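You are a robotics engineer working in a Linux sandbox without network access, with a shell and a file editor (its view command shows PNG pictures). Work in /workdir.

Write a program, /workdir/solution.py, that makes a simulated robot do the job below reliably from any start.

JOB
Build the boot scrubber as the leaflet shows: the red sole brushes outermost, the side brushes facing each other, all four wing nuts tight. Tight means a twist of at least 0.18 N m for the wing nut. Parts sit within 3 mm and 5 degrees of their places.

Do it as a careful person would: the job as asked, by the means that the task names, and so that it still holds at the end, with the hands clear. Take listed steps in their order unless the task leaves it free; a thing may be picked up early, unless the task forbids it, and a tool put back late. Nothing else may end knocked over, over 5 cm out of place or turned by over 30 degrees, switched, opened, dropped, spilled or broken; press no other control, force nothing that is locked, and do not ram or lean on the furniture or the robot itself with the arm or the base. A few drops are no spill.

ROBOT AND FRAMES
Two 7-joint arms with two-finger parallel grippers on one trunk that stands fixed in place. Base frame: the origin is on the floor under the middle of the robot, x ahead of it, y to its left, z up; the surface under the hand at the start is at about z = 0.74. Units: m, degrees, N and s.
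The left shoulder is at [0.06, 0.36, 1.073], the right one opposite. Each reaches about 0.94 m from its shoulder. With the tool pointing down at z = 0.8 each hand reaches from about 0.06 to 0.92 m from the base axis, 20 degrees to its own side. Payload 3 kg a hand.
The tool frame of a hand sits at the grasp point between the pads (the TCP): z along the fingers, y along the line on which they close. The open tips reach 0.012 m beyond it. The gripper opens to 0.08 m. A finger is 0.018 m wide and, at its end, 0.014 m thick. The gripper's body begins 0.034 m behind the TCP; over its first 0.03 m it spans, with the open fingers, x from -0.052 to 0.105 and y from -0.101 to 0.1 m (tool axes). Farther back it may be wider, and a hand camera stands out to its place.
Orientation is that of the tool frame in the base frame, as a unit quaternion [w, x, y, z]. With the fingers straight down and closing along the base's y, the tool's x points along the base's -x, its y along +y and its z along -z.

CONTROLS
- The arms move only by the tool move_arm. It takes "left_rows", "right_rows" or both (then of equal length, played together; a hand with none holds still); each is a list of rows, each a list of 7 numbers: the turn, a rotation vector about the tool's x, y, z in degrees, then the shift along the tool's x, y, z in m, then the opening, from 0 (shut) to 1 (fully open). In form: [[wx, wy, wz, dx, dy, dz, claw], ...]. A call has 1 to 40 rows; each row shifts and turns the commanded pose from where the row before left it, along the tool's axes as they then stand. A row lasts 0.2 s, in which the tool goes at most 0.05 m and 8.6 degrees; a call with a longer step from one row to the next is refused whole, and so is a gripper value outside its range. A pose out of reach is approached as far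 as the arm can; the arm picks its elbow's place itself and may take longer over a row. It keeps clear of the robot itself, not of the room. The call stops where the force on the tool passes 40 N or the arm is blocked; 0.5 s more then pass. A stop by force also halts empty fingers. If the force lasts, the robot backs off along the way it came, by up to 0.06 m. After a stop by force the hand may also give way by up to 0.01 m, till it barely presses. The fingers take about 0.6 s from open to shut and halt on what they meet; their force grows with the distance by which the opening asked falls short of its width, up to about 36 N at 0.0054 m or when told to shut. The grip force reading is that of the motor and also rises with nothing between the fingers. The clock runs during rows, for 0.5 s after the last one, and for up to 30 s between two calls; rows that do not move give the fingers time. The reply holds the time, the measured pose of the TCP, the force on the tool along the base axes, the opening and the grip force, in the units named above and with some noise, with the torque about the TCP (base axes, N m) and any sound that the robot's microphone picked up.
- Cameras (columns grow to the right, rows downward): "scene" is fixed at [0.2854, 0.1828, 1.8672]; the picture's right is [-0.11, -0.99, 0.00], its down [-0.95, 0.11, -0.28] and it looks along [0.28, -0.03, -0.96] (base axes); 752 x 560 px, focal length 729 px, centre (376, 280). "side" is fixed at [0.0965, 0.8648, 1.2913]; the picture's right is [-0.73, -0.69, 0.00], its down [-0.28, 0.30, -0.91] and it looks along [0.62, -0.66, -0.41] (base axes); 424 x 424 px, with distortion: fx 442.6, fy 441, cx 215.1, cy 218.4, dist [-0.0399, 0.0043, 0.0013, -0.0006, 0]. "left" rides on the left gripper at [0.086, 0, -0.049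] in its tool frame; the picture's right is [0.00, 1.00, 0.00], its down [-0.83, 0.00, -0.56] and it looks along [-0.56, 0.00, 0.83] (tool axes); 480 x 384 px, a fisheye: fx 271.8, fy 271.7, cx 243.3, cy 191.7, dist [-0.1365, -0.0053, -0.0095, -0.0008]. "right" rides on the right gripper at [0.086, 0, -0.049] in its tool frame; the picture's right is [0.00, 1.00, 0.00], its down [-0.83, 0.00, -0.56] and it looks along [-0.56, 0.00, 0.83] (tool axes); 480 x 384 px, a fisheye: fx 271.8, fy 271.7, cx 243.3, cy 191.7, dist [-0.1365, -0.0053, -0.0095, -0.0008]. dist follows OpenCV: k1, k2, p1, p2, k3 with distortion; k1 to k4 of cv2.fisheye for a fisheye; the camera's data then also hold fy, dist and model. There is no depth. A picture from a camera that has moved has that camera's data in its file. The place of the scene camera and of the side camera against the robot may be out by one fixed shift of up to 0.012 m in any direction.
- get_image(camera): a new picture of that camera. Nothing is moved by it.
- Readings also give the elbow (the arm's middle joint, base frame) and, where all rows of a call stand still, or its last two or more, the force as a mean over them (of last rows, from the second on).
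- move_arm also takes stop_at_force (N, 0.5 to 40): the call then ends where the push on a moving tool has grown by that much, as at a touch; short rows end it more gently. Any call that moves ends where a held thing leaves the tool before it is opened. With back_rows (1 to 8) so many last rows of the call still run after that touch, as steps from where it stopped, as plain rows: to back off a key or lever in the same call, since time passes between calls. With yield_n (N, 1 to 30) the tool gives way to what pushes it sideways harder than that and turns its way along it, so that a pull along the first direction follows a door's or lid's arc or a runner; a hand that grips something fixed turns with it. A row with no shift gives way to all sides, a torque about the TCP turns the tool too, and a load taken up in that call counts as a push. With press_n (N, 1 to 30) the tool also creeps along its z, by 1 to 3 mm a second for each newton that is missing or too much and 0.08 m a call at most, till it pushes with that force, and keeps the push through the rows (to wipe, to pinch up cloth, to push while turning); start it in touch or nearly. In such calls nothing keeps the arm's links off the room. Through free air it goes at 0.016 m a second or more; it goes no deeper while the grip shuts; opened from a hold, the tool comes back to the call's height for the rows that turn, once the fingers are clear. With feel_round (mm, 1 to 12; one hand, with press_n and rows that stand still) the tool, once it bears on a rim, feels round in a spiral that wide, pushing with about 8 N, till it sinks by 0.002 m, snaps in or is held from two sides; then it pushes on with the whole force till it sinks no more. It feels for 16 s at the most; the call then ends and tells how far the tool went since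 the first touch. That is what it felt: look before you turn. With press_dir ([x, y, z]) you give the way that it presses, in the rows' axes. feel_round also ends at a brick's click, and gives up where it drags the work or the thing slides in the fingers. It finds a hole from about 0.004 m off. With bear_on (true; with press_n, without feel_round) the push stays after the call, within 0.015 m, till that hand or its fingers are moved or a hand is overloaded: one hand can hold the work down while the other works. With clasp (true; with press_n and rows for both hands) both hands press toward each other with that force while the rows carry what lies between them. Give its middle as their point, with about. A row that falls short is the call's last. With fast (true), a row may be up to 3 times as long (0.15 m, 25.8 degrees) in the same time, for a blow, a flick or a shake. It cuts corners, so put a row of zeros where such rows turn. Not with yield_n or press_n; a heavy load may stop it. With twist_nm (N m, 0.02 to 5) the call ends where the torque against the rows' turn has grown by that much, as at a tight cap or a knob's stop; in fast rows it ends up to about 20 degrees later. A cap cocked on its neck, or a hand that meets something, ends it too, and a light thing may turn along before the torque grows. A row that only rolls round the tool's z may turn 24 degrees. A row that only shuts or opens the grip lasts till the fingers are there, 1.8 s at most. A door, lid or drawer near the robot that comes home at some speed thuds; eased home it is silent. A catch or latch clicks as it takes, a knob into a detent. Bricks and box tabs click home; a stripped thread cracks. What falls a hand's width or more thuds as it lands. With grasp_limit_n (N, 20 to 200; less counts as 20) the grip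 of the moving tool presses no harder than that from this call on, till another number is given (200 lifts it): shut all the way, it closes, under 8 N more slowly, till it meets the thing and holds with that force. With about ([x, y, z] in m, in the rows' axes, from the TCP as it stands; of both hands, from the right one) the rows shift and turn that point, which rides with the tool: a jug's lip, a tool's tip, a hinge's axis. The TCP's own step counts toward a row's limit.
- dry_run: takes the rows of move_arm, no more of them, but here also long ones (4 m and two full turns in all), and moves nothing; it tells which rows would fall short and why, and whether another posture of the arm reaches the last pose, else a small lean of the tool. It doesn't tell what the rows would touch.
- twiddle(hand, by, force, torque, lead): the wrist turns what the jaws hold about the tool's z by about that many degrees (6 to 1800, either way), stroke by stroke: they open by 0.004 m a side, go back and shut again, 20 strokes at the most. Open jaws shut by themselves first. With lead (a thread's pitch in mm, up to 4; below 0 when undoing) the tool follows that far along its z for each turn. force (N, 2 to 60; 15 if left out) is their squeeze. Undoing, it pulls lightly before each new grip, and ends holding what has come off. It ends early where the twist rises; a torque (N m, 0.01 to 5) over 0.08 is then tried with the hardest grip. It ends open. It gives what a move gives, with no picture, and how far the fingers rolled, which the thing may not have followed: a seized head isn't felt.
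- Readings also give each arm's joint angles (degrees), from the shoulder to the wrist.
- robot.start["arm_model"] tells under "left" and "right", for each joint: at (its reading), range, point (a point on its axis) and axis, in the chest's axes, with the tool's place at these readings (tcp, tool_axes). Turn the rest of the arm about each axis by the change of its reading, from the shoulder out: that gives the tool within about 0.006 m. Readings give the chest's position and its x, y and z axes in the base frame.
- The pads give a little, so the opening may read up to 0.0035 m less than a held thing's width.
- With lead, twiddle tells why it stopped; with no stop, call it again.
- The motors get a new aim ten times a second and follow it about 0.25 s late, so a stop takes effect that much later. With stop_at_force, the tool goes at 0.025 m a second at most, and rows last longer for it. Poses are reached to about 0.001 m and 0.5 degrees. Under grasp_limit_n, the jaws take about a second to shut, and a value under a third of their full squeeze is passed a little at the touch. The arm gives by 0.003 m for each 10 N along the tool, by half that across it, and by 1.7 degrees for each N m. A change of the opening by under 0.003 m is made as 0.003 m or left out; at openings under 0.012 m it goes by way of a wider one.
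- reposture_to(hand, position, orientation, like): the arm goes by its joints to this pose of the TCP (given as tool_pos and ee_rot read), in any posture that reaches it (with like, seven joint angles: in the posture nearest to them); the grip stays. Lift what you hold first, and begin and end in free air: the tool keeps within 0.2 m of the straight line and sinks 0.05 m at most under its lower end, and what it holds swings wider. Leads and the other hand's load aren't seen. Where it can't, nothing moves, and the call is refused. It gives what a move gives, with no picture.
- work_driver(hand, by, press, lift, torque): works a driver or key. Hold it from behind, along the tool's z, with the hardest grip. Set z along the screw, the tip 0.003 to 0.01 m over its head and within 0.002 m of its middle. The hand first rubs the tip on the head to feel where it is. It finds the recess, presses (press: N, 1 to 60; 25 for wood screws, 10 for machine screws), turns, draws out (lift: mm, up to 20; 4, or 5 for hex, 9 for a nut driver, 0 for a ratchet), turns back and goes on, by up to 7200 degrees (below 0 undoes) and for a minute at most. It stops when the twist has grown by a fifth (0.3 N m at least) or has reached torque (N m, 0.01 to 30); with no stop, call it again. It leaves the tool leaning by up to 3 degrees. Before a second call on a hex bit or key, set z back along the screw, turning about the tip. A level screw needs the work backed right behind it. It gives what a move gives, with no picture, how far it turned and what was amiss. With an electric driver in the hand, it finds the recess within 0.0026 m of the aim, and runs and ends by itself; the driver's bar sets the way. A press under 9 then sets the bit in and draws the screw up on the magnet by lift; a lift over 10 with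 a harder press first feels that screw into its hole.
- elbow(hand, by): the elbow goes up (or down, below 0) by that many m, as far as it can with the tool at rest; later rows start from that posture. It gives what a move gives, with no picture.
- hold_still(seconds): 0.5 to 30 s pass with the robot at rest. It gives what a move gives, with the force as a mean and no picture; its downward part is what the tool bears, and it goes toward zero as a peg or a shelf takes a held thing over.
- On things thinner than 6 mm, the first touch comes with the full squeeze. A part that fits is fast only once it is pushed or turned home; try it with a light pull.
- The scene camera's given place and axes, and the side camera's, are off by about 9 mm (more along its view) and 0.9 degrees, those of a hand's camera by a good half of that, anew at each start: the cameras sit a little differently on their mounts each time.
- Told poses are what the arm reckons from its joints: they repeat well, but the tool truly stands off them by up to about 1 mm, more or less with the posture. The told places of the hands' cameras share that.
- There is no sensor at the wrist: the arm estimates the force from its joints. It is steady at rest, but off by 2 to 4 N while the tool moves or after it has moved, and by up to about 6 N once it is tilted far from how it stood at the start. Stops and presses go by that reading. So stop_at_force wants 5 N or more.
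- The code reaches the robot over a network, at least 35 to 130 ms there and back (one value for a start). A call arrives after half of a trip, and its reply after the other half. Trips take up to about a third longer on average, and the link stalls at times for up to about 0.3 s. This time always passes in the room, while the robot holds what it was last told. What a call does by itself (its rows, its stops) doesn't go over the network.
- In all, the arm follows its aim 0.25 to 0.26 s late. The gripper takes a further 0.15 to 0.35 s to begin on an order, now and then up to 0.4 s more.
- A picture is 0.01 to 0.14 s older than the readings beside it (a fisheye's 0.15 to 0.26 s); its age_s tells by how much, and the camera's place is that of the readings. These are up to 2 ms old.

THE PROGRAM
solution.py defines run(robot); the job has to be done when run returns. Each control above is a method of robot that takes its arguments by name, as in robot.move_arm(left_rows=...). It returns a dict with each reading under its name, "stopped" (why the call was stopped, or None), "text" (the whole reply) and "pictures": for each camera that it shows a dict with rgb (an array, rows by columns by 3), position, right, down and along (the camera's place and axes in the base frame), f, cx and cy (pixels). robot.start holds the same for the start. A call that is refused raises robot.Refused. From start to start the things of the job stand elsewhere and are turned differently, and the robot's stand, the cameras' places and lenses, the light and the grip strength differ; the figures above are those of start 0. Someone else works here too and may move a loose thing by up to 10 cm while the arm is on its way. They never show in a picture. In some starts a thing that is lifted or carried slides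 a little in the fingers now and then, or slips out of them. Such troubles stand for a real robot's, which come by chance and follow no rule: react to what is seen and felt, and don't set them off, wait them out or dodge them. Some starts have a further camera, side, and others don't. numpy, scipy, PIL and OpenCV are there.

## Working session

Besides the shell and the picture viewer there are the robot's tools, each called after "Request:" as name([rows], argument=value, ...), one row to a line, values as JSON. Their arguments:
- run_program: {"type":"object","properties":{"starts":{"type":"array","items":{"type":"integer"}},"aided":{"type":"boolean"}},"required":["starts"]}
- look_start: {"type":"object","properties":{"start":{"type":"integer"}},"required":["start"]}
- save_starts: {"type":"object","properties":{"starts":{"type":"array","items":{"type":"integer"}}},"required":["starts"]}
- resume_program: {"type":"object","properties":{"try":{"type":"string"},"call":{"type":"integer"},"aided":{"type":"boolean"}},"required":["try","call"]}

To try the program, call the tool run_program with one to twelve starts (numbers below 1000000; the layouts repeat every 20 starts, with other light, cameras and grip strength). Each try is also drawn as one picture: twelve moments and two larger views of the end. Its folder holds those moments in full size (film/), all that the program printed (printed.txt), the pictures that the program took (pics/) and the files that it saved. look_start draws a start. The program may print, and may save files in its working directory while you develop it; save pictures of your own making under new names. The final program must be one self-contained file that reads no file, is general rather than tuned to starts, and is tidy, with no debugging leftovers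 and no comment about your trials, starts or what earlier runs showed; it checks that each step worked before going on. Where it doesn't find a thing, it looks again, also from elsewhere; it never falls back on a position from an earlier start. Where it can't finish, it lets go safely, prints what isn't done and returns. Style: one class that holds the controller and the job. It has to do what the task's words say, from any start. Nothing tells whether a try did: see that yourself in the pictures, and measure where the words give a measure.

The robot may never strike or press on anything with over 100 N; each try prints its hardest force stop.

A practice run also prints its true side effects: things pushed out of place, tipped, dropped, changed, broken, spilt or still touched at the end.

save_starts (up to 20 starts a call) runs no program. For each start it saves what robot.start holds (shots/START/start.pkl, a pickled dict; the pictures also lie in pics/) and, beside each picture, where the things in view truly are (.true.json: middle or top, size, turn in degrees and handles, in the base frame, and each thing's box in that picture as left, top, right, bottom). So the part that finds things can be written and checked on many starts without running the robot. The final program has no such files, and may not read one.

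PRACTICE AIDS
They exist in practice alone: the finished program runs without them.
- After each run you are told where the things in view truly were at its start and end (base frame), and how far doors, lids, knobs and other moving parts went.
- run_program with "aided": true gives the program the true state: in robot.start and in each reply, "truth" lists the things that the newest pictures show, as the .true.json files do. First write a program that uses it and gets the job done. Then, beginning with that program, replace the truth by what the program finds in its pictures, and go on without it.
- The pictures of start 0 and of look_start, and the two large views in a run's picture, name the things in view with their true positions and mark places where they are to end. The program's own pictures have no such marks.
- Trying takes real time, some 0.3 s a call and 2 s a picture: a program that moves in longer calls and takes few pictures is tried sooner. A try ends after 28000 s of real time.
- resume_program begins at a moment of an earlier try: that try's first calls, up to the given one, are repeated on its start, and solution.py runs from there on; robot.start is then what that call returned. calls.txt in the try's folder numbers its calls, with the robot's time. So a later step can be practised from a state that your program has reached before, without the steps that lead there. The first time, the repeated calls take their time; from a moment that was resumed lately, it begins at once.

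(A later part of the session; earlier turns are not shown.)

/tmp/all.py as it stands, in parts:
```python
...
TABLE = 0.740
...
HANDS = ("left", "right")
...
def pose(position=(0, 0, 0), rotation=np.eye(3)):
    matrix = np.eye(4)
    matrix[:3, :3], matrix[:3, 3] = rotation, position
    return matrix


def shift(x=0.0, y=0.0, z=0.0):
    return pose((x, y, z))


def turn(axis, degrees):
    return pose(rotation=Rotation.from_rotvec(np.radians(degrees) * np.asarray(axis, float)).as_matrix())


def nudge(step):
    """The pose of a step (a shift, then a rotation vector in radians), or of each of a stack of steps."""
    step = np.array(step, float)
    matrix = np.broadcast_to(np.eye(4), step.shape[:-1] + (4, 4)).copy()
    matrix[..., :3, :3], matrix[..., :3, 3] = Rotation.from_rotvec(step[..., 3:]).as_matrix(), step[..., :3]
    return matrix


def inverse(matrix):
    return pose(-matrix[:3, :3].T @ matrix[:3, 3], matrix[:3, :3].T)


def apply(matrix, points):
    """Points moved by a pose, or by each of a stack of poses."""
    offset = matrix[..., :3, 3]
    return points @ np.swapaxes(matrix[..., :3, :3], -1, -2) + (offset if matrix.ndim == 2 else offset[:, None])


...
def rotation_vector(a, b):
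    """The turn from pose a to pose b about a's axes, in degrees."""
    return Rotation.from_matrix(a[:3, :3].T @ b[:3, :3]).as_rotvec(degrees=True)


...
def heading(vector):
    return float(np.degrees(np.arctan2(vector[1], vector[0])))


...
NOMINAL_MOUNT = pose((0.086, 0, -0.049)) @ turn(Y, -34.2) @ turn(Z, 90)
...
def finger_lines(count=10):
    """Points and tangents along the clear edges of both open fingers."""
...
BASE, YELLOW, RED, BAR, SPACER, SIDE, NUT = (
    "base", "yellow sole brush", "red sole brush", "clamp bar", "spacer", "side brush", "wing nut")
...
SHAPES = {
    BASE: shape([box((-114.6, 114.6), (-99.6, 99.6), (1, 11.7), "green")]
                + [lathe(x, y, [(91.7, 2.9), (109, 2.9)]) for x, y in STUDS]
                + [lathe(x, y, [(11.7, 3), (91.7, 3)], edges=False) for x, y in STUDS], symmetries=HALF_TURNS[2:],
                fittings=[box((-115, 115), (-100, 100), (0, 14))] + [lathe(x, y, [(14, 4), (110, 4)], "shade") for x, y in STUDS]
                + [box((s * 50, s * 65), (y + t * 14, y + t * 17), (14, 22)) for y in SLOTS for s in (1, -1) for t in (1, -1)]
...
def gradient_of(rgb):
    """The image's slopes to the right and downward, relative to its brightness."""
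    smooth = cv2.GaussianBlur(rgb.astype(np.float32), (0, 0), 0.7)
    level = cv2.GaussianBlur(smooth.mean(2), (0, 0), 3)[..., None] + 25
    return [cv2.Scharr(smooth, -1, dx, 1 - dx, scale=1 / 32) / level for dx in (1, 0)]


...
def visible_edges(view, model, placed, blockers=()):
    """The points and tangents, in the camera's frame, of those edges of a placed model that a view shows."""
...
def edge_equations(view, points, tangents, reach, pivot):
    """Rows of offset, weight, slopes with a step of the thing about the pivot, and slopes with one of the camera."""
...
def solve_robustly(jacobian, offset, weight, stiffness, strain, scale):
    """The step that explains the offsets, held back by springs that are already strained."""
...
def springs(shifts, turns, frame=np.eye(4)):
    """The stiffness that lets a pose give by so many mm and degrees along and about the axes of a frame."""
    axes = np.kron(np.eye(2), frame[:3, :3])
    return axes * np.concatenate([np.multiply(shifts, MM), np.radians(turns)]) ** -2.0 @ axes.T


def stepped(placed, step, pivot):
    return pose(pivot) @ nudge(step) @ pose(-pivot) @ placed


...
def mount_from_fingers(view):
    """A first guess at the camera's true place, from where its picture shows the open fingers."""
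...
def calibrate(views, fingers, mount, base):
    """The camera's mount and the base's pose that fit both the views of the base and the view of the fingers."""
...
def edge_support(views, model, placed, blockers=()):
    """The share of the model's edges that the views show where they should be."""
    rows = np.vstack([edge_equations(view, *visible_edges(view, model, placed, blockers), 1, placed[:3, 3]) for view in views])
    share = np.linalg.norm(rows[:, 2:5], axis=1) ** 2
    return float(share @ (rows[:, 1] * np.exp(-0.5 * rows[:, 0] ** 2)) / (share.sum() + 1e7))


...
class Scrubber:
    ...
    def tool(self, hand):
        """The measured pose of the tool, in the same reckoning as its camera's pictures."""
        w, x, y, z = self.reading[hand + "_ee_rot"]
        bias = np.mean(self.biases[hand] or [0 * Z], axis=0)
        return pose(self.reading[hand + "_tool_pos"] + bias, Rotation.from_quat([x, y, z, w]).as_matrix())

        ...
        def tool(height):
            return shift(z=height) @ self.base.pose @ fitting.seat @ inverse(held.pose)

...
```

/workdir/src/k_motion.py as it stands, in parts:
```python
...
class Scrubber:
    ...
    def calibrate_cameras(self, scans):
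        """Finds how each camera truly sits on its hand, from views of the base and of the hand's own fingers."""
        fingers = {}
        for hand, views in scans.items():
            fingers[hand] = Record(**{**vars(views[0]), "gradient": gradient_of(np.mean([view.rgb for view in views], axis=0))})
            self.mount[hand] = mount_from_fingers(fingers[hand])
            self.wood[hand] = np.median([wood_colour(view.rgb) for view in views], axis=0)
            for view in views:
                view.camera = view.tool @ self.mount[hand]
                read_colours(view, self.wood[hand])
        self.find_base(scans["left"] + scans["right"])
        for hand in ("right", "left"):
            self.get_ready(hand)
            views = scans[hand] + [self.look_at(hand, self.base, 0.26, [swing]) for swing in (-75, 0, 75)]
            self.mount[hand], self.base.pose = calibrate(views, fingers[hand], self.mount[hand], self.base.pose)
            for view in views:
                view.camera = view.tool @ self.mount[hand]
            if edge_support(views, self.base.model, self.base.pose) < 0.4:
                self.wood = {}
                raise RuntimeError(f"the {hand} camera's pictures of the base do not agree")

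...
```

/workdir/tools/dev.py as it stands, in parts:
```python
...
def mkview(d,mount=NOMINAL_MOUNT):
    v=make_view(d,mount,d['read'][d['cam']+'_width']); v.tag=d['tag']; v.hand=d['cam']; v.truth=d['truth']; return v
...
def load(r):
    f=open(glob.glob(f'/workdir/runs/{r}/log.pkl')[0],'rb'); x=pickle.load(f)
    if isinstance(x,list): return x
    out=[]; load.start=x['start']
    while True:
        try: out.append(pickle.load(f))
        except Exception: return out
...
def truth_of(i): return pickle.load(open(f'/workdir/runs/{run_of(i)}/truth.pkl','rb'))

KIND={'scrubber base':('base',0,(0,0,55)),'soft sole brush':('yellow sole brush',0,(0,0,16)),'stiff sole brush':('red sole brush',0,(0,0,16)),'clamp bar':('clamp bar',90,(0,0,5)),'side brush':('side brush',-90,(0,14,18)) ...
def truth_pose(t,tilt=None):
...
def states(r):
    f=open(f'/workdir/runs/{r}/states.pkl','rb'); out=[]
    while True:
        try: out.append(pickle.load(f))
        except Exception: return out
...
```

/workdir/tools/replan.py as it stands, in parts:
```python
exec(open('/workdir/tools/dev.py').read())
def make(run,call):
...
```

```bash
cd /workdir && cat /tmp/run2.sh; cat > tools/calib20.py <<'P'
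exec(open('/workdir/tools/dev.py').read())
import os
cv2.setNumThreads(1)
def fsup(f,mount):
    p,t=finger_lines(); r=edge_equations(f,apply(inverse(mount),p),t@mount[:3,:3],2,0*Z)
    ok=r[:,1]*np.exp(-.5*r[:,0]**2); return ok[:70].mean(),ok[70:].mean()
def calibrate2(views, fingers, mount, base, W):
    stiffness = np.diag(np.concatenate([np.diag(springs((20, 20, 0.5), (0.05, 0.05, 10))), np.diag(springs([5] * 3, [0.5] * 3))]))
    strain = np.zeros(12)
    for reach in (6, 4, 3, 2, 1.5, 1, 1):
        rows = []
        for view in views:
            view.camera = view.tool @ mount
            rows.append(edge_equations(view, *visible_edges(view, SHAPES["base"], base), reach, base[:3, 3]))
        points, tangents = finger_lines()
        own = edge_equations(fingers, apply(inverse(mount), points), tangents @ mount[:3, :3], min(reach, 2), base[:3, 3])
        rows = np.vstack([*rows, own * np.repeat([1, W(reach), 0, 1], [1, 1, 6, 6])])
        step = solve_robustly(rows[:, 2:], rows[:, 0], rows[:, 1], stiffness, strain, max(0.6, reach / 2.5))
        base, mount, strain = stepped(base, step[:6], base[:3, 3]), mount @ nudge(step[6:]), strain + step
    return mount, base
runs=[os.path.basename(r) for r in sorted(glob.glob('/workdir/runs/01[5]_*'))+sorted(glob.glob('/workdir/runs/00[78]_*'))]
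for r in runs[int(sys.argv[1])::2]:
    L=load(r); i=int(r.split('start')[1])%20
    T=[t for t in truth_of(i) if t['name']=='scrubber base'][0]; b0=pose([*T['centre'][:2],TABLE])@turn(Z,T['yaw'])
    b0=shift(.003,-.002)@b0@turn(Z,1)
    for h in HANDS:
        D=[d for d in (L[:14] if r>'01' else L) if d['cam']==h and (d['tag']=='survey' or d['tag'].startswith('cal'))]
        V=[mkview(d) for d in D]
        f=Record(**{**vars(V[0]),"gradient":gradient_of(np.mean([v.rgb for v in V[:4]],axis=0))})
        m0=mount_from_fingers(f); s=f'{r} {h[0]} n{len(V)} f0 %.2f %.2f'%fsup(f,m0)
        for W in (lambda r:3,lambda r:3*r*r,lambda r:10*r*r):
            m,b=calibrate2(V,f,m0,b0,W)
            for v in V: v.camera=v.tool@m
            s+=' | f %.2f %.2f'%fsup(f,m)+' z %.1f e %.2f'%(b[2,3]*1000-740,edge_support(V,SHAPES[BASE],b))+' '+str(((inverse(NOMINAL_MOUNT)@m)[:3,3]*1000).round(1))
        print(s,flush=True)
P
export OMP_NUM_THREADS=1 OPENBLAS_NUM_THREADS=1; (python tools/calib20.py 0 > /tmp/o0 & python tools/calib20.py 1 > /tmp/o1; wait); sort /tmp/o0 /tmp/o1 | sed 's/_start/_/; s/  */ /g'
```

```text
export OMP_NUM_THREADS=1 OPENBLAS_NUM_THREADS=1; cd /workdir; python $1 ${2:-a} 0 1 2 3 4 5 6 7 8 > /tmp/o1 2>&1 & python $1 ${2:-b} 9 10 11 12 13 14 15 16 17 18 19 > /tmp/o2 2>&1; wait; cat /tmp/o1 /tmp/o2
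007_0 l n8 f0 0.80 0.81 | f 0.87 0.92 z -0.4 e 0.69 [1. 0.7 4.4] | f 0.87 0.92 z -0.4 e 0.69 [1. 0.7 4.4] | f 0.87 0.92 z -0.4 e 0.69 [0.9 0.8 4.4]
007_0 r n8 f0 0.54 0.87 | f 0.88 0.91 z 0.5 e 0.67 [-2.1 -1.8 -5.6] | f 0.88 0.91 z 0.5 e 0.67 [-2.1 -1.8 -5.6] | f 0.89 0.92 z 0.5 e 0.67 [-2.1 -1.9 -5.7]
007_1 l n8 f0 0.77 0.74 | f 0.88 0.92 z -0.2 e 0.61 [-3.1 2.8 -4. ] | f 0.88 0.92 z -0.2 e 0.61 [-3.1 2.8 -4. ] | f 0.88 0.92 z -0.3 e 0.61 [-3.2 2.8 -4. ]
007_1 r n8 f0 0.71 0.78 | f 0.93 0.89 z -0.1 e 0.67 [ 0.8 -3.7 -0.9] | f 0.93 0.90 z -0.1 e 0.67 [ 0.8 -3.7 -0.9] | f 0.94 0.90 z -0.1 e 0.67 [ 0.8 -3.7 -0.9]
007_2 l n8 f0 0.66 0.71 | f 0.84 0.91 z -0.2 e 0.66 [-1.8 -1. 1.1] | f 0.84 0.91 z -0.2 e 0.66 [-1.8 -1. 1.1] | f 0.84 0.91 z -0.2 e 0.66 [-1.8 -1. 1.1]
007_2 r n8 f0 0.64 0.72 | f 0.82 0.90 z -0.4 e 0.64 [-2.2 -1.8 11.4] | f 0.82 0.90 z -0.4 e 0.64 [-2.2 -1.8 11.4] | f 0.82 0.90 z -0.4 e 0.63 [-2.2 -1.8 11.3]
007_3 l n8 f0 0.87 0.81 | f 0.90 0.85 z -0.0 e 0.70 [-0.6 -0.3 -1.4] | f 0.90 0.85 z -0.0 e 0.70 [-0.6 -0.3 -1.4] | f 0.90 0.85 z -0.1 e 0.70 [-0.6 -0.3 -1.4]
007_3 r n8 f0 0.45 0.66 | f 0.83 0.90 z 0.1 e 0.71 [ 2.3 -0.2 1.2] | f 0.83 0.90 z 0.1 e 0.71 [ 2.3 -0.2 1.2] | f 0.83 0.90 z 0.1 e 0.71 [ 2.3 -0.2 1.2]
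007_4 l n8 f0 0.79 0.88 | f 0.96 0.91 z 0.4 e 0.64 [2.9 0.8 2.8] | f 0.96 0.91 z 0.4 e 0.64 [3. 0.8 2.8] | f 0.96 0.92 z 0.4 e 0.64 [2.9 0.8 2.8]
007_4 r n8 f0 0.37 0.81 | f 0.88 0.83 z -0.1 e 0.61 [-1. 6.1 -1.3] | f 0.89 0.84 z -0.1 e 0.62 [-1.1 6.1 -1.4] | f 0.89 0.88 z -0.3 e 0.62 [-1.2 6.2 -1.6]
007_5 l n8 f0 0.81 0.80 | f 0.85 0.91 z -0.3 e 0.68 [ 2.4 2.3 -7.4] | f 0.85 0.91 z -0.3 e 0.68 [ 2.4 2.3 -7.4] | f 0.85 0.92 z -0.3 e 0.68 [ 2.4 2.3 -7.4]
007_5 r n8 f0 0.76 0.83 | f 0.87 0.94 z -0.1 e 0.68 [1.6 1.3 3.3] | f 0.87 0.94 z -0.1 e 0.68 [1.6 1.3 3.3] | f 0.87 0.94 z -0.1 e 0.68 [1.6 1.3 3.2]
007_6 l n8 f0 0.23 0.76 | f 0.87 0.90 z -0.4 e 0.68 [ 2.9 -0.8 10.1] | f 0.87 0.90 z -0.4 e 0.68 [ 2.9 -0.8 10.1] | f 0.87 0.90 z -0.4 e 0.68 [ 2.8 -0.8 10.1]
007_6 r n8 f0 0.73 0.74 | f 0.88 0.84 z -0.2 e 0.67 [ 2.2 4.5 -0.6] | f 0.88 0.84 z -0.2 e 0.67 [ 2.2 4.5 -0.6] | f 0.88 0.86 z -0.2 e 0.67 [ 2.2 4.5 -0.7]
007_7 l n8 f0 0.72 0.44 | f 0.93 0.90 z -0.2 e 0.69 [ 5.6 -2.4 2.5] | f 0.93 0.90 z -0.2 e 0.69 [ 5.6 -2.4 2.5] | f 0.93 0.90 z -0.2 e 0.69 [ 5.5 -2.4 2.5]
007_7 r n8 f0 0.79 0.60 | f 0.90 0.93 z -0.1 e 0.62 [ 3.3 0.5 10. ] | f 0.90 0.93 z -0.1 e 0.62 [ 3.3 0.5 10. ] | f 0.90 0.93 z -0.1 e 0.62 [ 3.3 0.5 10. ]
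007_8 l n8 f0 0.52 0.60 | f 0.88 0.93 z -0.5 e 0.66 [-0.4 2.3 7.4] | f 0.88 0.93 z -0.5 e 0.66 [-0.4 2.3 7.4] | f 0.87 0.93 z -0.5 e 0.66 [-0.4 2.3 7.4]
007_8 r n8 f0 0.79 0.70 | f 0.91 0.88 z 0.3 e 0.68 [-2.2 6.2 -3.2] | f 0.91 0.88 z 0.3 e 0.68 [-2.2 6.2 -3.2] | f 0.91 0.88 z 0.3 e 0.68 [-2.2 6.2 -3.2]
007_9 l n8 f0 0.77 0.88 | f 0.86 0.92 z -0.0 e 0.68 [ 0.9 -4.4 -10. ] | f 0.86 0.92 z -0.0 e 0.68 [ 0.9 -4.4 -10. ] | f 0.86 0.92 z -0.1 e 0.68 [ 0.8 -4.3 -10. ]
007_9 r n8 f0 0.88 0.65 | f 0.21 0.21 z -1.5 e 0.67 [ 1.9 -3. -16.8] | f 0.86 0.61 z -3.5 e 0.48 [ 1. -0.9 -12.8] | f 0.90 0.90 z -3.7 e 0.43 [ 1.2 -0.6 -12.1]
008_10 l n8 f0 0.57 0.43 | f 0.89 0.81 z 0.2 e 0.66 [-0. 2.7 3.1] | f 0.89 0.81 z 0.2 e 0.66 [-0. 2.7 3.1] | f 0.89 0.81 z 0.2 e 0.66 [-0.1 2.7 3.1]
008_10 r n8 f0 0.76 0.58 | f 0.82 0.93 z 0.4 e 0.64 [-4.3 0.3 8.2] | f 0.82 0.93 z 0.4 e 0.64 [-4.3 0.3 8.2] | f 0.82 0.93 z 0.4 e 0.64 [-4.3 0.3 8.1]
008_11 l n8 f0 0.82 0.74 | f 0.86 0.90 z -0.3 e 0.68 [ 0.4 1.8 -0.7] | f 0.86 0.90 z -0.3 e 0.68 [ 0.4 1.8 -0.7] | f 0.88 0.90 z -0.3 e 0.68 [ 0.3 1.8 -0.8]
008_11 r n8 f0 0.75 0.77 | f 0.90 0.94 z 0.0 e 0.68 [ 1.3 2. -1.5] | f 0.90 0.94 z 0.0 e 0.68 [ 1.3 2. -1.5] | f 0.91 0.94 z 0.0 e 0.68 [ 1.3 2. -1.5]
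008_12 l n8 f0 0.53 0.82 | f 0.89 0.94 z -0.0 e 0.69 [-1.2 5.4 -1. ] | f 0.89 0.94 z -0.0 e 0.69 [-1.2 5.4 -1. ] | f 0.89 0.94 z -0.0 e 0.69 [-1.3 5.4 -1. ]
008_12 r n8 f0 0.61 0.85 | f 0.86 0.91 z 0.1 e 0.62 [-3.3 -1.6 -1. ] | f 0.86 0.91 z 0.1 e 0.62 [-3.3 -1.6 -1. ] | f 0.86 0.91 z 0.0 e 0.62 [-3.3 -1.6 -1. ]
008_13 l n8 f0 0.53 0.84 | f 0.86 0.90 z -0.4 e 0.67 [ 1.5 0.6 -9.2] | f 0.86 0.90 z -0.4 e 0.67 [ 1.5 0.6 -9.2] | f 0.86 0.91 z -0.4 e 0.67 [ 1.4 0.6 -9.3]
008_13 r n8 f0 0.90 0.70 | f 0.91 0.93 z -0.6 e 0.67 [1.4 1.7 3.7] | f 0.91 0.93 z -0.6 e 0.67 [1.4 1.7 3.7] | f 0.91 0.93 z -0.6 e 0.67 [1.4 1.6 3.6]
008_14 l n8 f0 0.69 0.74 | f 0.86 0.85 z -0.0 e 0.69 [-1.3 -2.6 8.2] | f 0.86 0.85 z -0.0 e 0.69 [-1.3 -2.6 8.2] | f 0.86 0.86 z -0.0 e 0.69 [-1.3 -2.6 8.2]
008_14 r n8 f0 0.73 0.74 | f 0.85 0.86 z 0.1 e 0.63 [ -1. 1.1 -10.1] | f 0.85 0.86 z 0.1 e 0.63 [ -1. 1.1 -10.1] | f 0.86 0.87 z 0.2 e 0.63 [ -1. 1. -10.2]
008_15 l n8 f0 0.66 0.94 | f 0.95 0.96 z -0.1 e 0.69 [ 1.9 2. -5.8] | f 0.95 0.96 z -0.1 e 0.69 [ 1.9 2. -5.8] | f 0.96 0.96 z -0.1 e 0.69 [ 1.9 2. -5.8]
008_15 r n8 f0 0.89 0.68 | f 0.90 0.90 z -0.1 e 0.70 [-0.7 2.8 -5. ] | f 0.90 0.90 z -0.1 e 0.70 [-0.7 2.8 -5. ] | f 0.90 0.90 z -0.1 e 0.70 [-0.7 2.8 -5.1]
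008_16 l n8 f0 0.60 0.78 | f 0.80 0.88 z -0.7 e 0.60 [ 5. -3.9 -5.1] | f 0.80 0.88 z -0.7 e 0.60 [ 5. -3.9 -5.1] | f 0.80 0.88 z -0.7 e 0.60 [ 4.9 -3.9 -5.1]
008_16 r n8 f0 0.53 0.85 | f 0.85 0.94 z -0.0 e 0.68 [-0.2 2.1 0.1] | f 0.85 0.94 z -0.0 e 0.68 [-0.2 2. 0.1] | f 0.85 0.94 z -0.0 e 0.68 [-0.2 2. 0.1]
008_17 l n8 f0 0.63 0.89 | f 0.80 0.91 z 0.5 e 0.65 [ 3.4 -2.6 3.2] | f 0.80 0.91 z 0.5 e 0.65 [ 3.4 -2.6 3.2] | f 0.80 0.91 z 0.4 e 0.64 [ 3.3 -2.6 3.2]
008_17 r n8 f0 0.58 0.86 | f 0.82 0.86 z -0.4 e 0.67 [-1.4 6.1 -5.5] | f 0.82 0.86 z -0.4 e 0.67 [-1.4 6.1 -5.5] | f 0.83 0.88 z -0.3 e 0.67 [-1.4 6. -5.6]
008_18 l n8 f0 0.80 0.77 | f 0.89 0.94 z -1.4 e 0.69 [ 3.9 0.7 -6.4] | f 0.89 0.94 z -1.4 e 0.69 [ 3.9 0.7 -6.4] | f 0.89 0.94 z -1.4 e 0.69 [ 3.9 0.7 -6.4]
008_18 r n8 f0 0.86 0.64 | f 0.91 0.93 z 0.5 e 0.68 [ 1.9 -1.2 1. ] | f 0.91 0.93 z 0.5 e 0.68 [ 1.9 -1.2 1. ] | f 0.91 0.93 z 0.5 e 0.68 [ 1.9 -1.2 1. ]
008_19 l n8 f0 0.83 0.66 | f 0.84 0.92 z -0.5 e 0.66 [ 4.3 3.5 -7. ] | f 0.84 0.92 z -0.5 e 0.66 [ 4.3 3.5 -7. ] | f 0.86 0.92 z -0.5 e 0.66 [ 4.2 3.5 -7. ]
008_19 r n8 f0 0.53 0.85 | f 0.89 0.93 z 1.0 e 0.65 [ 2.8 -2.4 7.1] | f 0.89 0.93 z 1.0 e 0.65 [ 2.8 -2.4 7.1] | f 0.89 0.94 z 0.9 e 0.65 [ 2.8 -2.4 7.1]
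015_1 l n7 f0 0.78 0.74 | f 0.88 0.92 z -0.5 e 0.60 [-3. 3. -4.2] | f 0.88 0.92 z -0.4 e 0.60 [-3. 3. -4.2] | f 0.88 0.92 z -0.4 e 0.60 [-3. 3.1 -4.2]
015_1 r n7 f0 0.71 0.77 | f 0.93 0.90 z 0.1 e 0.69 [ 0.8 -3.8 -0.8] | f 0.93 0.90 z 0.1 e 0.69 [ 0.8 -3.8 -0.8] | f 0.93 0.90 z 0.1 e 0.69 [ 0.8 -3.8 -0.8]
015_13 l n7 f0 0.54 0.83 | f 0.84 0.91 z -0.3 e 0.70 [ 1.6 0.5 -9.3] | f 0.84 0.91 z -0.3 e 0.70 [ 1.6 0.5 -9.3] | f 0.84 0.91 z -0.4 e 0.70 [ 1.6 0.5 -9.3]
015_13 r n7 f0 0.89 0.70 | f 0.89 0.94 z -0.4 e 0.70 [1.4 1.6 3.7] | f 0.89 0.94 z -0.4 e 0.70 [1.4 1.6 3.7] | f 0.89 0.94 z -0.4 e 0.70 [1.4 1.6 3.6]
015_17 l n7 f0 0.62 0.90 | f 0.79 0.91 z 0.2 e 0.69 [ 3.4 -2.7 3.2] | f 0.79 0.91 z 0.2 e 0.69 [ 3.4 -2.7 3.2] | f 0.79 0.91 z 0.1 e 0.69 [ 3.4 -2.7 3.2]
015_17 r n7 f0 0.56 0.87 | f 0.80 0.89 z -0.4 e 0.69 [-1.4 6. -5.5] | f 0.80 0.89 z -0.4 e 0.69 [-1.4 6. -5.5] | f 0.80 0.90 z -0.4 e 0.69 [-1.3 6. -5.6]
015_19 l n7 f0 0.83 0.66 | f 0.82 0.93 z -0.8 e 0.68 [ 4.3 3.5 -7. ] | f 0.83 0.93 z -0.8 e 0.68 [ 4.2 3.5 -7. ] | f 0.85 0.92 z -0.9 e 0.68 [ 4.2 3.5 -7. ]
015_19 r n7 f0 0.53 0.85 | f 0.88 0.93 z 0.9 e 0.66 [ 2.6 -2.4 7.1] | f 0.88 0.93 z 0.9 e 0.66 [ 2.6 -2.4 7.1] | f 0.89 0.93 z 0.9 e 0.66 [ 2.7 -2.4 7.1]
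015_3 l n7 f0 0.87 0.82 | f 0.89 0.86 z -0.1 e 0.71 [-0.6 -0.4 -1.4] | f 0.89 0.86 z -0.1 e 0.71 [-0.6 -0.4 -1.4] | f 0.89 0.86 z -0.1 e 0.71 [-0.7 -0.4 -1.4]
015_3 r n7 f0 0.46 0.67 | f 0.82 0.90 z 0.2 e 0.72 [ 2.1 -0.3 1.3] | f 0.82 0.90 z 0.2 e 0.72 [ 2.1 -0.3 1.3] | f 0.81 0.91 z 0.3 e 0.72 [ 2.1 -0.3 1.3]
015_6 l n7 f0 0.23 0.76 | f 0.88 0.89 z -0.2 e 0.71 [ 2.8 -0.8 10.1] | f 0.88 0.89 z -0.2 e 0.71 [ 2.8 -0.8 10.1] | f 0.87 0.90 z -0.2 e 0.71 [ 2.7 -0.8 10.1]
015_6 r n7 f0 0.73 0.73 | f 0.88 0.85 z 0.2 e 0.71 [ 2.1 4.5 -0.6] | f 0.88 0.85 z 0.2 e 0.71 [ 2.1 4.5 -0.6] | f 0.88 0.86 z 0.3 e 0.71 [ 2.1 4.5 -0.6]
015_8 l n7 f0 0.52 0.59 | f 0.87 0.92 z -0.8 e 0.68 [-0.4 2.3 7.4] | f 0.87 0.92 z -0.8 e 0.68 [-0.4 2.3 7.4] | f 0.87 0.93 z -0.8 e 0.67 [-0.4 2.3 7.4]
015_8 r n7 f0 0.76 0.71 | f 0.90 0.89 z 0.3 e 0.69 [-2.2 6.1 -3.2] | f 0.90 0.89 z 0.3 e 0.69 [-2.2 6.1 -3.2] | f 0.90 0.89 z 0.3 e 0.69 [-2.2 6.1 -3.2]
015_9 l n7 f0 0.77 0.87 | f 0.88 0.92 z -0.5 e 0.72 [ 0.8 -4.3 -10. ] | f 0.88 0.92 z -0.5 e 0.72 [ 0.8 -4.3 -10. ] | f 0.88 0.92 z -0.5 e 0.72 [ 0.8 -4.3 -10. ]
015_9 r n7 f0 0.83 0.66 | f 0.80 0.26 z -2.6 e 0.65 [ 0.3 -2.2 -14.8] | f 0.90 0.89 z -3.3 e 0.53 [ 1.4 -0.8 -12.2] | f 0.91 0.91 z -3.5 e 0.52 [ 1.3 -0.7 -12. ]
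```

```bash
cd /workdir && cat > /tmp/t.py <<'P'
exec(open('/workdir/tools/dev.py').read())
import os
for r in sorted(glob.glob('/workdir/runs/015_*')):
    r=os.path.basename(r); L=load(r)
    for h in HANDS:
        B=[];R=[]
        for d in L[:60]:
            if d['cam']!=h: continue
            axes=Rotation.from_matrix(np.column_stack([d[k] for k in ("right","down","along")])).as_matrix()
            tool=pose(d['position'],axes)@inverse(NOMINAL_MOUNT); w,x,y,z=d['read'][h+'_ee_rot']
            T=pose(d['read'][h+'_tool_pos'],Rotation.from_quat([x,y,z,w]).as_matrix())
            B.append([*(tool[:3,3]-T[:3,3])*1000,*((inverse(T)@tool)[:3,3]*1000),*rotation_vector(T,tool)])
        print(r,h[0],len(B),np.mean(B,0),np.std(B,0))
P
python /tmp/t.py
```

```text
015_start1 l 33 [ 1.03  0.38 -0.19 -0.29  0.72  0.18  0.01 -0.04  0.  ] [0.13 0.17 0.14 0.71 0.38 0.16 0.05 0.05 0.05]
015_start1 r 27 [ 0.08 -0.82  0.03  0.4  -0.45 -0.03  0.01 -0.02 -0.01] [0.13 0.17 0.18 0.41 0.44 0.18 0.04 0.05 0.05]
015_start13 l 39 [-0.76 -0.54 -0.22 -0.01 -0.71  0.23  0.01 -0.03  0.03] [0.17 0.12 0.15 0.57 0.26 0.16 0.04 0.04 0.05]
015_start13 r 21 [-0.17  0.64 -0.   -0.24  0.37  0.01 -0.01 -0.02  0.04] [0.16 0.19 0.16 0.45 0.33 0.16 0.04 0.04 0.04]
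015_start17 l 39 [-0.27 -0.78 -0.19 -0.38 -0.41  0.19  0.01 -0.03 -0.07] [0.15 0.17 0.14 0.54 0.34 0.14 0.05 0.05 0.05]
015_start17 r 21 [-1.06  0.13 -0.56  0.97  0.62  0.6   0.01 -0.02 -0.06] [0.45 0.54 0.16 0.47 0.2  0.16 0.04 0.05 0.03]
015_start19 l 35 [-1.   -0.4  -0.27  0.01 -0.81  0.29  0.03  0.    0.  ] [0.25 0.19 0.2  0.67 0.37 0.21 0.06 0.05 0.05]
015_start19 r 25 [-0.12  0.8  -0.03 -0.31  0.43  0.03 -0.03  0.03  0.01] [0.15 0.13 0.18 0.49 0.4  0.18 0.05 0.05 0.05]
015_start3 l 40 [-0.85  0.5  -0.24  0.62 -0.15  0.26  0.04  0.03 -0.06] [0.18 0.16 0.2  0.38 0.68 0.22 0.06 0.05 0.05]
015_start3 r 20 [ 0.35  0.55 -0.07 -0.35  0.2   0.06 -0.03  0.01 -0.03] [0.18 0.18 0.14 0.25 0.52 0.14 0.05 0.06 0.05]
015_start6 l 39 [-0.   -0.68 -0.2  -0.37 -0.37  0.2  -0.01  0.02  0.02] [0.15 0.19 0.14 0.33 0.37 0.15 0.06 0.05 0.05]
015_start6 r 21 [-0.45  0.09  0.04  0.14  0.25 -0.03 -0.02 -0.02  0.02] [0.18 0.11 0.21 0.35 0.23 0.2  0.05 0.04 0.05]
015_start8 l 33 [-1.1  -0.43 -0.25  0.2  -0.93  0.28  0.03  0.02  0.14] [0.18 0.23 0.15 0.66 0.35 0.17 0.04 0.05 0.04]
015_start8 r 27 [-0.24  0.63 -0.16 -0.01  0.21  0.22 -0.03  0.03  0.11] [0.31 0.2  0.18 0.52 0.47 0.23 0.06 0.05 0.04]
015_start9 l 39 [-0.19  0.71 -0.27  0.41  0.32  0.27  0.05  0.02 -0.  ] [0.16 0.18 0.23 0.34 0.46 0.23 0.05 0.07 0.05]
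015_start9 r 21 [ 1.83  1.71 -5.68 -3.89 -0.25  5.53 -0.03  0.04 -0.  ] [1.87 1.95 0.25 0.31 0.21 0.15 0.08 0.04 0.06]
```

```bash
cd /workdir && ls shots | tr '\n' ' '; cat > /tmp/t.py <<'P'
exec(open('/workdir/tools/dev.py').read())
import os
for r in sorted(glob.glob('/workdir/shots/*/start.pkl'),key=lambda r:int(r.split('/')[-2])):
    s=pickle.load(open(r,'rb')); o=r.split('/')[-2]
    if int(o)<int(sys.argv[1]): continue
    for h in HANDS:
        d=s['pictures'][h]
        axes=Rotation.from_matrix(np.column_stack([d[k] for k in ("right","down","along")])).as_matrix()
        cam=pose(d['position'],axes); w,x,y,z=s[h+'_ee_rot']
        T=pose(s[h+'_tool_pos'],Rotation.from_quat([x,y,z,w]).as_matrix())
        tool=cam@inverse(NOMINAL_MOUNT)
        o+=f" {h[0]} {((inverse(T)@tool)[:3,3]*1000).round(1)} {rotation_vector(T,tool).round(1)} f{d['f']:.0f}"
    print(o)
P
python /tmp/t.py 0
```

```text
0 1 10 11 12 13 14 15 16 17 18 19 2 3 4 5 6 7 8 9 0 l [-0.3 -0.7  0.1] [-0.  -0.1  0.1] f272 r [ 0.7  0.  -0. ] [ 0.  -0.1  0. ] f272
1 l [-1.   0.6  0.3] [ 0.  -0.   0.1] f272 r [-0.3 -1.2 -0.3] [ 0. -0.  0.] f272
2 l [-0.5  0.5  0.3] [ 0.  -0.1 -0. ] f272 r [-0.2 -0.8 -0.1] [-0.  -0.  -0.1] f272
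3 l [0.9 0.5 0.3] [-0.   0.1 -0. ] f272 r [-0.6  0.6  0.2] [-0.   0.1 -0. ] f272
4 l [-0.5 -0.6 -0. ] [-0.1 -0.1  0. ] f272 r [ 1.1 -0.2  0.4] [-0.1 -0.1  0.1] f272
5 l [-0.2  0.5 -0.2] [-0.   0.  -0.1] f272 r [-0.5 -0.1  0.2] [-0.1  0.1 -0. ] f272
6 l [-0.1 -0.5 -0.1] [-0.1  0.  -0. ] f272 r [ 0.6  0.1 -0. ] [-0.1  0.   0.1] f272
7 l [-0.5  0.7  0.5] [ 0. -0. -0.] f272 r [-0.3 -0.4 -0.3] [-0.  0.  0.] f272
8 l [ 0.7 -0.8  0.4] [-0.   0.1  0.1] f272 r [0.6 0.6 0.1] [ 0.  -0.   0.2] f272
9 l [0.3 0.8 0.2] [ 0.  0. -0.] f272 r [-4.2  0.3  5.3] [ 0.1  0.1 -0. ] f272
10 l [-0.7 -0.1  0.1] [ 0.  -0.1 -0. ] f272 r [ 0.4 -0.6  0.1] [ 0. -0. -0.] f272
11 l [-0.4  0.6  0.1] [ 0. -0. -0.] f272 r [-0.3 -0.7 -0.1] [ 0.  -0.  -0.1] f272
12 l [1.  0.2 0.4] [ 0.1  0.1 -0.1] f272 r [-0.   0.6  0.1] [ 0.   0.1 -0.1] f272
13 l [ 1.  -0.7  0.2] [0.  0.  0.1] f272 r [0.2 0.7 0. ] [0. 0. 0.] f272
14 l [-1.1 -0.2  0.2] [ 0. -0. -0.] f272 r [ 0.4 -0.6 -0.1] [-0.  0.  0.] f272
15 l [-1.   0.   0.4] [ 0.  0. -0.] f272 r [ 0.4 -0.5 -0. ] [ 0.1  0.1 -0.1] f272
16 l [-0.1  0.6  0.3] [0.1 0.1 0. ] f272 r [-0.5 -0.7 -0.1] [0.1 0.  0. ] f272
17 l [ 0.1 -0.5  0. ] [ 0.1  0.  -0.1] f272 r [1.2 0.7 0.5] [-0. -0. -0.] f272
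18 l [-0.3 -0.8  0.3] [-0.1  0.  -0. ] f272 r [ 0.6  0.  -0.2] [-0.1  0.  -0.1] f272
19 l [ 1.  -0.4  0.4] [-0.1  0.   0.1] f272 r [ 0.1  0.9 -0. ] [0. 0. 0.] f272
```

Request:
save_starts(starts=[20,21,22,23,24,25,26,27,28,29,30,31,32,33,34,35,36,37,38,39])

```text
shots/20: start.pkl, pics/000_scene.true.json, pics/000_right.true.json, pics/000_left.true.json, pics/000_side.true.json
shots/21: start.pkl, pics/000_scene.true.json, pics/000_right.true.json, pics/000_left.true.json, pics/000_side.true.json
shots/22: start.pkl, pics/000_scene.true.json, pics/000_right.true.json, pics/000_left.true.json, pics/000_side.true.json
shots/23: start.pkl, pics/000_scene.true.json, pics/000_right.true.json, pics/000_left.true.json, pics/000_side.true.json
shots/24: start.pkl, pics/000_scene.true.json, pics/000_right.true.json, pics/000_left.true.json, pics/000_side.true.json
shots/25: start.pkl, pics/000_scene.true.json, pics/000_right.true.json, pics/000_left.true.json, pics/000_side.true.json
shots/26: start.pkl, pics/000_scene.true.json, pics/000_right.true.json, pics/000_left.true.json, pics/000_side.true.json
shots/27: start.pkl, pics/000_scene.true.json, pics/000_right.true.json, pics/000_left.true.json, pics/000_side.true.json
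shots/28: start.pkl, pics/000_scene.true.json, pics/000_right.true.json, pics/000_left.true.json, pics/000_side.true.json
shots/29: start.pkl, pics/000_scene.true.json, pics/000_right.true.json, pics/000_left.true.json, pics/000_side.true.json
shots/30: start.pkl, pics/000_scene.true.json, pics/000_right.true.json, pics/000_left.true.json, pics/000_side.true.json
shots/31: start.pkl, pics/000_scene.true.json, pics/000_right.true.json, pics/000_left.true.json, pics/000_side.true.json
shots/32: start.pkl, pics/000_scene.true.json, pics/000_right.true.json, pics/000_left.true.json, pics/000_side.true.json
shots/33: start.pkl, pics/000_scene.true.json, pics/000_right.true.json, pics/000_left.true.json, pics/000_side.true.json
shots/34: start.pkl, pics/000_scene.true.json, pics/000_right.true.json, pics/000_left.true.json, pics/000_side.true.json
shots/35: start.pkl, pics/000_scene.true.json, pics/000_right.true.json, pics/000_left.true.json, pics/000_side.true.json
shots/36: start.pkl, pics/000_scene.true.json, pics/000_right.true.json, pics/000_left.true.json, pics/000_side.true.json
shots/37: start.pkl, pics/000_scene.true.json, pics/000_right.true.json, pics/000_left.true.json, pics/000_side.true.json
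shots/38: start.pkl, pics/000_scene.true.json, pics/000_right.true.json, pics/000_left.true.json, pics/000_side.true.json
shots/39: start.pkl, pics/000_scene.true.json, pics/000_right.true.json, pics/000_left.true.json, pics/000_side.true.json
```

```bash
cd /workdir && python /tmp/t.py 20
```

```text
20 l [-0.8 -0.5 -0. ] [ 0.  -0.1 -0. ] f272 r [ 0.7 -0.3 -0.2] [ 0.  -0.1 -0. ] f272
21 l [-0.   0.8  0.2] [ 0.  -0.  -0.1] f272 r [-0.7 -0.3  0.2] [ 0. -0.  0.] f272
22 l [ 0.2 -0.9  0.2] [ 0.  -0.   0.1] f272 r [ 0.4 -0.1 -0.2] [-0.  -0.   0.1] f272
23 l [0.3 0.6 0.2] [ 0.1 -0.   0. ] f272 r [-0.5 -0.2  0.2] [ 0.1 -0.   0.1] f272
24 l [-0.9 -0.6  0.1] [ 0.1 -0.1  0. ] f272 r [ 0.5 -0.4 -0.3] [ 0.1 -0.1  0.1] f272
25 l [-0.3  0.8  0.5] [0.  0.1 0. ] f272 r [-0.1 -0.2 -0.1] [-0.   0.1  0.1] f272
26 l [ 0.  -0.7  0.4] [-0.  0. -0.] f272 r [ 0.8 -0.1  0.1] [-0.   0.1 -0. ] f272
27 l [-1.8  0.3  1.6] [-0.  -0.1  0.1] f272 r [-0.3 -0.8  0.1] [ 0.  -0.1  0.1] f272
28 l [ 0.6 -0.   0.3] [-0.  0. -0.] f272 r [-0.4  0.8 -0.2] [ 0.   0.1 -0. ] f272
29 l [ 0.7  0.4 -0.2] [ 0.1 -0.1  0. ] f272 r [-0.7  0.5  0.1] [ 0.1 -0.1 -0.1] f272
30 l [-0.5  0.5  0.2] [ 0.1 -0.1 -0. ] f272 r [-0.2 -0.8 -0.5] [ 0.1 -0.1  0.1] f272
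31 l [-0.8 -0.7  0.4] [-0.1  0.  -0. ] f272 r [ 0.5 -0.4 -0.1] [-0.  0. -0.] f272
32 l [ 0.6 -0.5  0.3] [-0.1  0.1  0.1] f272 r [0.4 0.8 0.2] [-0.1  0.1 -0. ] f272
33 l [-0.3 -1.   0.5] [0.  0.1 0. ] f272 r [ 0.8 -0.2  0.3] [ 0.   0.1 -0.1] f272
34 l [0.3 0.3 0.2] [-0.  0.  0.] f272 r [-0.6  0.2 -0.1] [-0.  -0.1  0. ] f272
35 l [-0.9  0.5  0.2] [-0.   0.1 -0.1] f272 r [ 0.3 -0.8  0. ] [-0.   0.1 -0. ] f272
36 l [-0.  -0.8  0.2] [ 0.1 -0.  -0.1] f272 r [0.5 0.4 0. ] [ 0.1  0.  -0. ] f272
37 l [0.7 0.6 0.1] [-0.1  0.   0.1] f272 r [-0.5  0.2  0.1] [-0.1 -0.1  0. ] f272
38 l [-1.   0.   0.2] [-0.1 -0.  -0. ] f272 r [ 0.2  0.  -0. ] [-0.1 -0.   0. ] f272
39 l [0.5 0.8 0.5] [-0.  -0.  -0.1] f272 r [-0.4  0.2 -0.2] [-0. -0.  0.] f272
```

```bash
cd /workdir && cat > /tmp/t.py <<'P'
exec(open('/workdir/tools/dev.py').read())
import os
cv2.setNumThreads(1)
runs=[os.path.basename(r) for r in sorted(glob.glob('/workdir/runs/01[35]_*'))]
for r in runs[int(sys.argv[1])::2]:
    L=load(r); S=states(r); b0=S[1]['base']['pose']; b0=pose([*b0[:2,3],TABLE])@turn(Z,heading(b0[:3,0])); s=r
    for mode in (0,1,2):
        res={}
        for h in HANDS:
            D=[d for d in L[:14] if d['cam']==h]; V=[mkview(d) for d in D]
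            for v,d in zip(V,D):
                w,x,y,z=d['read'][h+'_ee_rot']
                if mode: v.tool[:3,3]=d['read'][h+'_tool_pos']
                if mode==2: v.tool[:3,:3]=Rotation.from_quat([x,y,z,w]).as_matrix()
            f=Record(**{**vars(V[0]),"gradient":gradient_of(np.mean([v.rgb for v in V[:4]],axis=0))})
            m,b=calibrate(V,f,mount_from_fingers(f),b0)
            for v in V: v.camera=v.tool@m
            res[h]=b,edge_support(V,SHAPES[BASE],b)
        s+=' | d %s z %.1f %.1f e %.2f %.2f'%(((res['left'][0]-res['right'][0])[:2,3]*1000).round(1),res['left'][0][2,3]*1000-740,res['right'][0][2,3]*1000-740,res['left'][1],res['right'][1])
    print(s,flush=True)
P
export OMP_NUM_THREADS=1 OPENBLAS_NUM_THREADS=1; (python /tmp/t.py 0 > /tmp/o0 & python /tmp/t.py 1 > /tmp/o1; wait); sort /tmp/o0 /tmp/o1 | sed 's/_start/_/; s/  */ /g'; python - <<'P'
import pickle
f=open('/workdir/runs/015_start9/log.pkl','rb'); pickle.load(f); d=pickle.load(f); print({k:v for k,v in d.items() if k not in('rgb','truth','read')}); print(d['read'].keys(), d['read']['left_ee_rot'])
P
head -5 runs/015_start9/calls.txt | cut -c1-300
```

```text
013_1 | d [1.3 0.7] z -0.3 0.0 e 0.63 0.69 | d [ 0.4 -0.7] z -0.1 0.0 e 0.63 0.69 | d [ 0.3 -0.9] z -0.1 -0.0 e 0.63 0.69
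013_16 | d [-0.2 1.2] z -0.9 0.1 e 0.64 0.70 | d [-0.3 0.1] z -0.7 0.2 e 0.64 0.70 | d [-0.2 0.1] z -0.7 0.2 e 0.64 0.69
013_17 | d [-0.4 0.2] z 0.1 -0.3 e 0.69 0.71 | d [-0.6 1.3] z 0.3 0.1 e 0.69 0.72 | d [-0.5 1.3] z 0.3 0.3 e 0.69 0.72
013_19 | d [-1.5 -2.2] z -0.8 0.9 e 0.69 0.68 | d [-0.7 -0.8] z -0.6 1.0 e 0.69 0.68 | d [-0.9 -0.6] z -0.4 0.9 e 0.69 0.68
013_3 | d [-1.5 -0.6] z -0.2 0.4 e 0.74 0.73 | d [-0.2 -0.4] z 0.0 0.4 e 0.74 0.73 | d [-0.1 -0.2] z 0.1 0.4 e 0.73 0.72
013_4 | d [0.9 0.4] z 0.3 0.3 e 0.71 0.65 | d [0. 0.6] z 0.2 0.7 e 0.71 0.69 | d [0. 0.8] z 0.3 0.3 e 0.71 0.72
013_5 | d [0.2 1.8] z -0.9 -0.1 e 0.72 0.71 | d [0.2 0.8] z -0.6 0.1 e 0.72 0.71 | d [-0.1 0.7] z -0.6 0.1 e 0.72 0.71
013_6 | d [ 1.9 -0.8] z -0.2 0.2 e 0.72 0.69 | d [ 1.3 -0.1] z -0.0 0.1 e 0.72 0.70 | d [ 1.3 -0. ] z -0.0 0.1 e 0.72 0.69
013_7 | d [0.6 1.8] z -0.3 -0.0 e 0.74 0.71 | d [0.4 0.9] z -0.0 0.1 e 0.74 0.71 | d [0.3 0.9] z -0.0 0.0 e 0.74 0.70
013_8 | d [0. 0.2] z -0.5 0.3 e 0.68 0.69 | d [1.1 1.5] z -0.3 0.3 e 0.68 0.70 | d [1.2 1.8] z -0.2 0.4 e 0.68 0.69
015_1 | d [0.6 0.1] z -0.5 0.1 e 0.60 0.69 | d [-0.5 -1. ] z -0.3 0.1 e 0.60 0.69 | d [-0.3 -1.1] z -0.4 0.1 e 0.61 0.69
015_13 | d [-0.1 -0. ] z -0.3 -0.4 e 0.70 0.70 | d [0.5 1.2] z -0.1 -0.4 e 0.70 0.70 | d [0.5 1.4] z -0.3 -0.4 e 0.69 0.70
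015_17 | d [-0.7 -0.3] z 0.2 -0.4 e 0.69 0.69 | d [-0.9 0.9] z 0.3 0.1 e 0.70 0.71 | d [-0.7 0.8] z 0.3 0.3 e 0.70 0.71
015_19 | d [-1. -2.] z -0.8 0.9 e 0.68 0.66 | d [-0.1 -0.7] z -0.5 1.0 e 0.68 0.67 | d [-0. -0.7] z -0.3 0.9 e 0.68 0.67
015_3 | d [-1.4 -0.5] z -0.1 0.2 e 0.71 0.72 | d [-0.1 -0.4] z 0.1 0.3 e 0.72 0.71 | d [-0. -0.2] z -0.0 0.5 e 0.71 0.71
015_6 | d [ 2. -1.] z -0.2 0.2 e 0.71 0.71 | d [ 1.4 -0.3] z -0.0 0.2 e 0.72 0.71 | d [ 1.5 -0. ] z -0.1 0.1 e 0.71 0.72
015_8 | d [0.1 0.1] z -0.8 0.3 e 0.68 0.69 | d [0.7 1.3] z -0.3 0.4 e 0.68 0.70 | d [0.8 1.6] z -0.3 0.3 e 0.68 0.69
015_9 | d [-0.4 0.2] z -0.5 -2.6 e 0.72 0.65 | d [ 0.4 -0.6] z -0.1 0.2 e 0.71 0.71 | d [ 0.2 -0.6] z -0.2 0.3 e 0.70 0.70
{'position': array([0.3413, 0.4411, 1.0803]), 'right': array([ 0.0037,  1.    , -0.0021]), 'down': array([ 0.8976, -0.0024,  0.4409]), 'along': array([ 0.4409, -0.0036, -0.8976]), 'f': 271.8, 'cx': 243.3, 'cy': 191.7, 'fy': 271.7, 'dist': array([-0.1365, -0.0053, -0.0095, -0.0008]), 'model': 'fisheye', 'age_s': 0.208, 'cam': 'left', 'tag': 'survey', 'call': 5}
dict_keys(['stopped', 'clock', 'left_tool_pos', 'left_ee_rot', 'left_contact_force', 'left_mean force', 'left_ft_torque', 'left_width', 'left_grasp_force', 'left_joint angles', 'left_elbow', 'right_tool_pos', 'right_ee_rot', 'right_contact_force', 'right_mean force', 'right_ft_torque', 'right_width', 'right_grasp_force', 'right_joint angles', 'right_elbow', "left joints allow a turn about the tool's z of", 'chest position', 'chest axes']) [-0.07, 0.002, 0.998, -0.001]
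1 0.1 s dry_run
2 3.3 s move_arm
3 4.5 s reposture_to
4 6.5 s move_arm
5 6.6 s get_image
```

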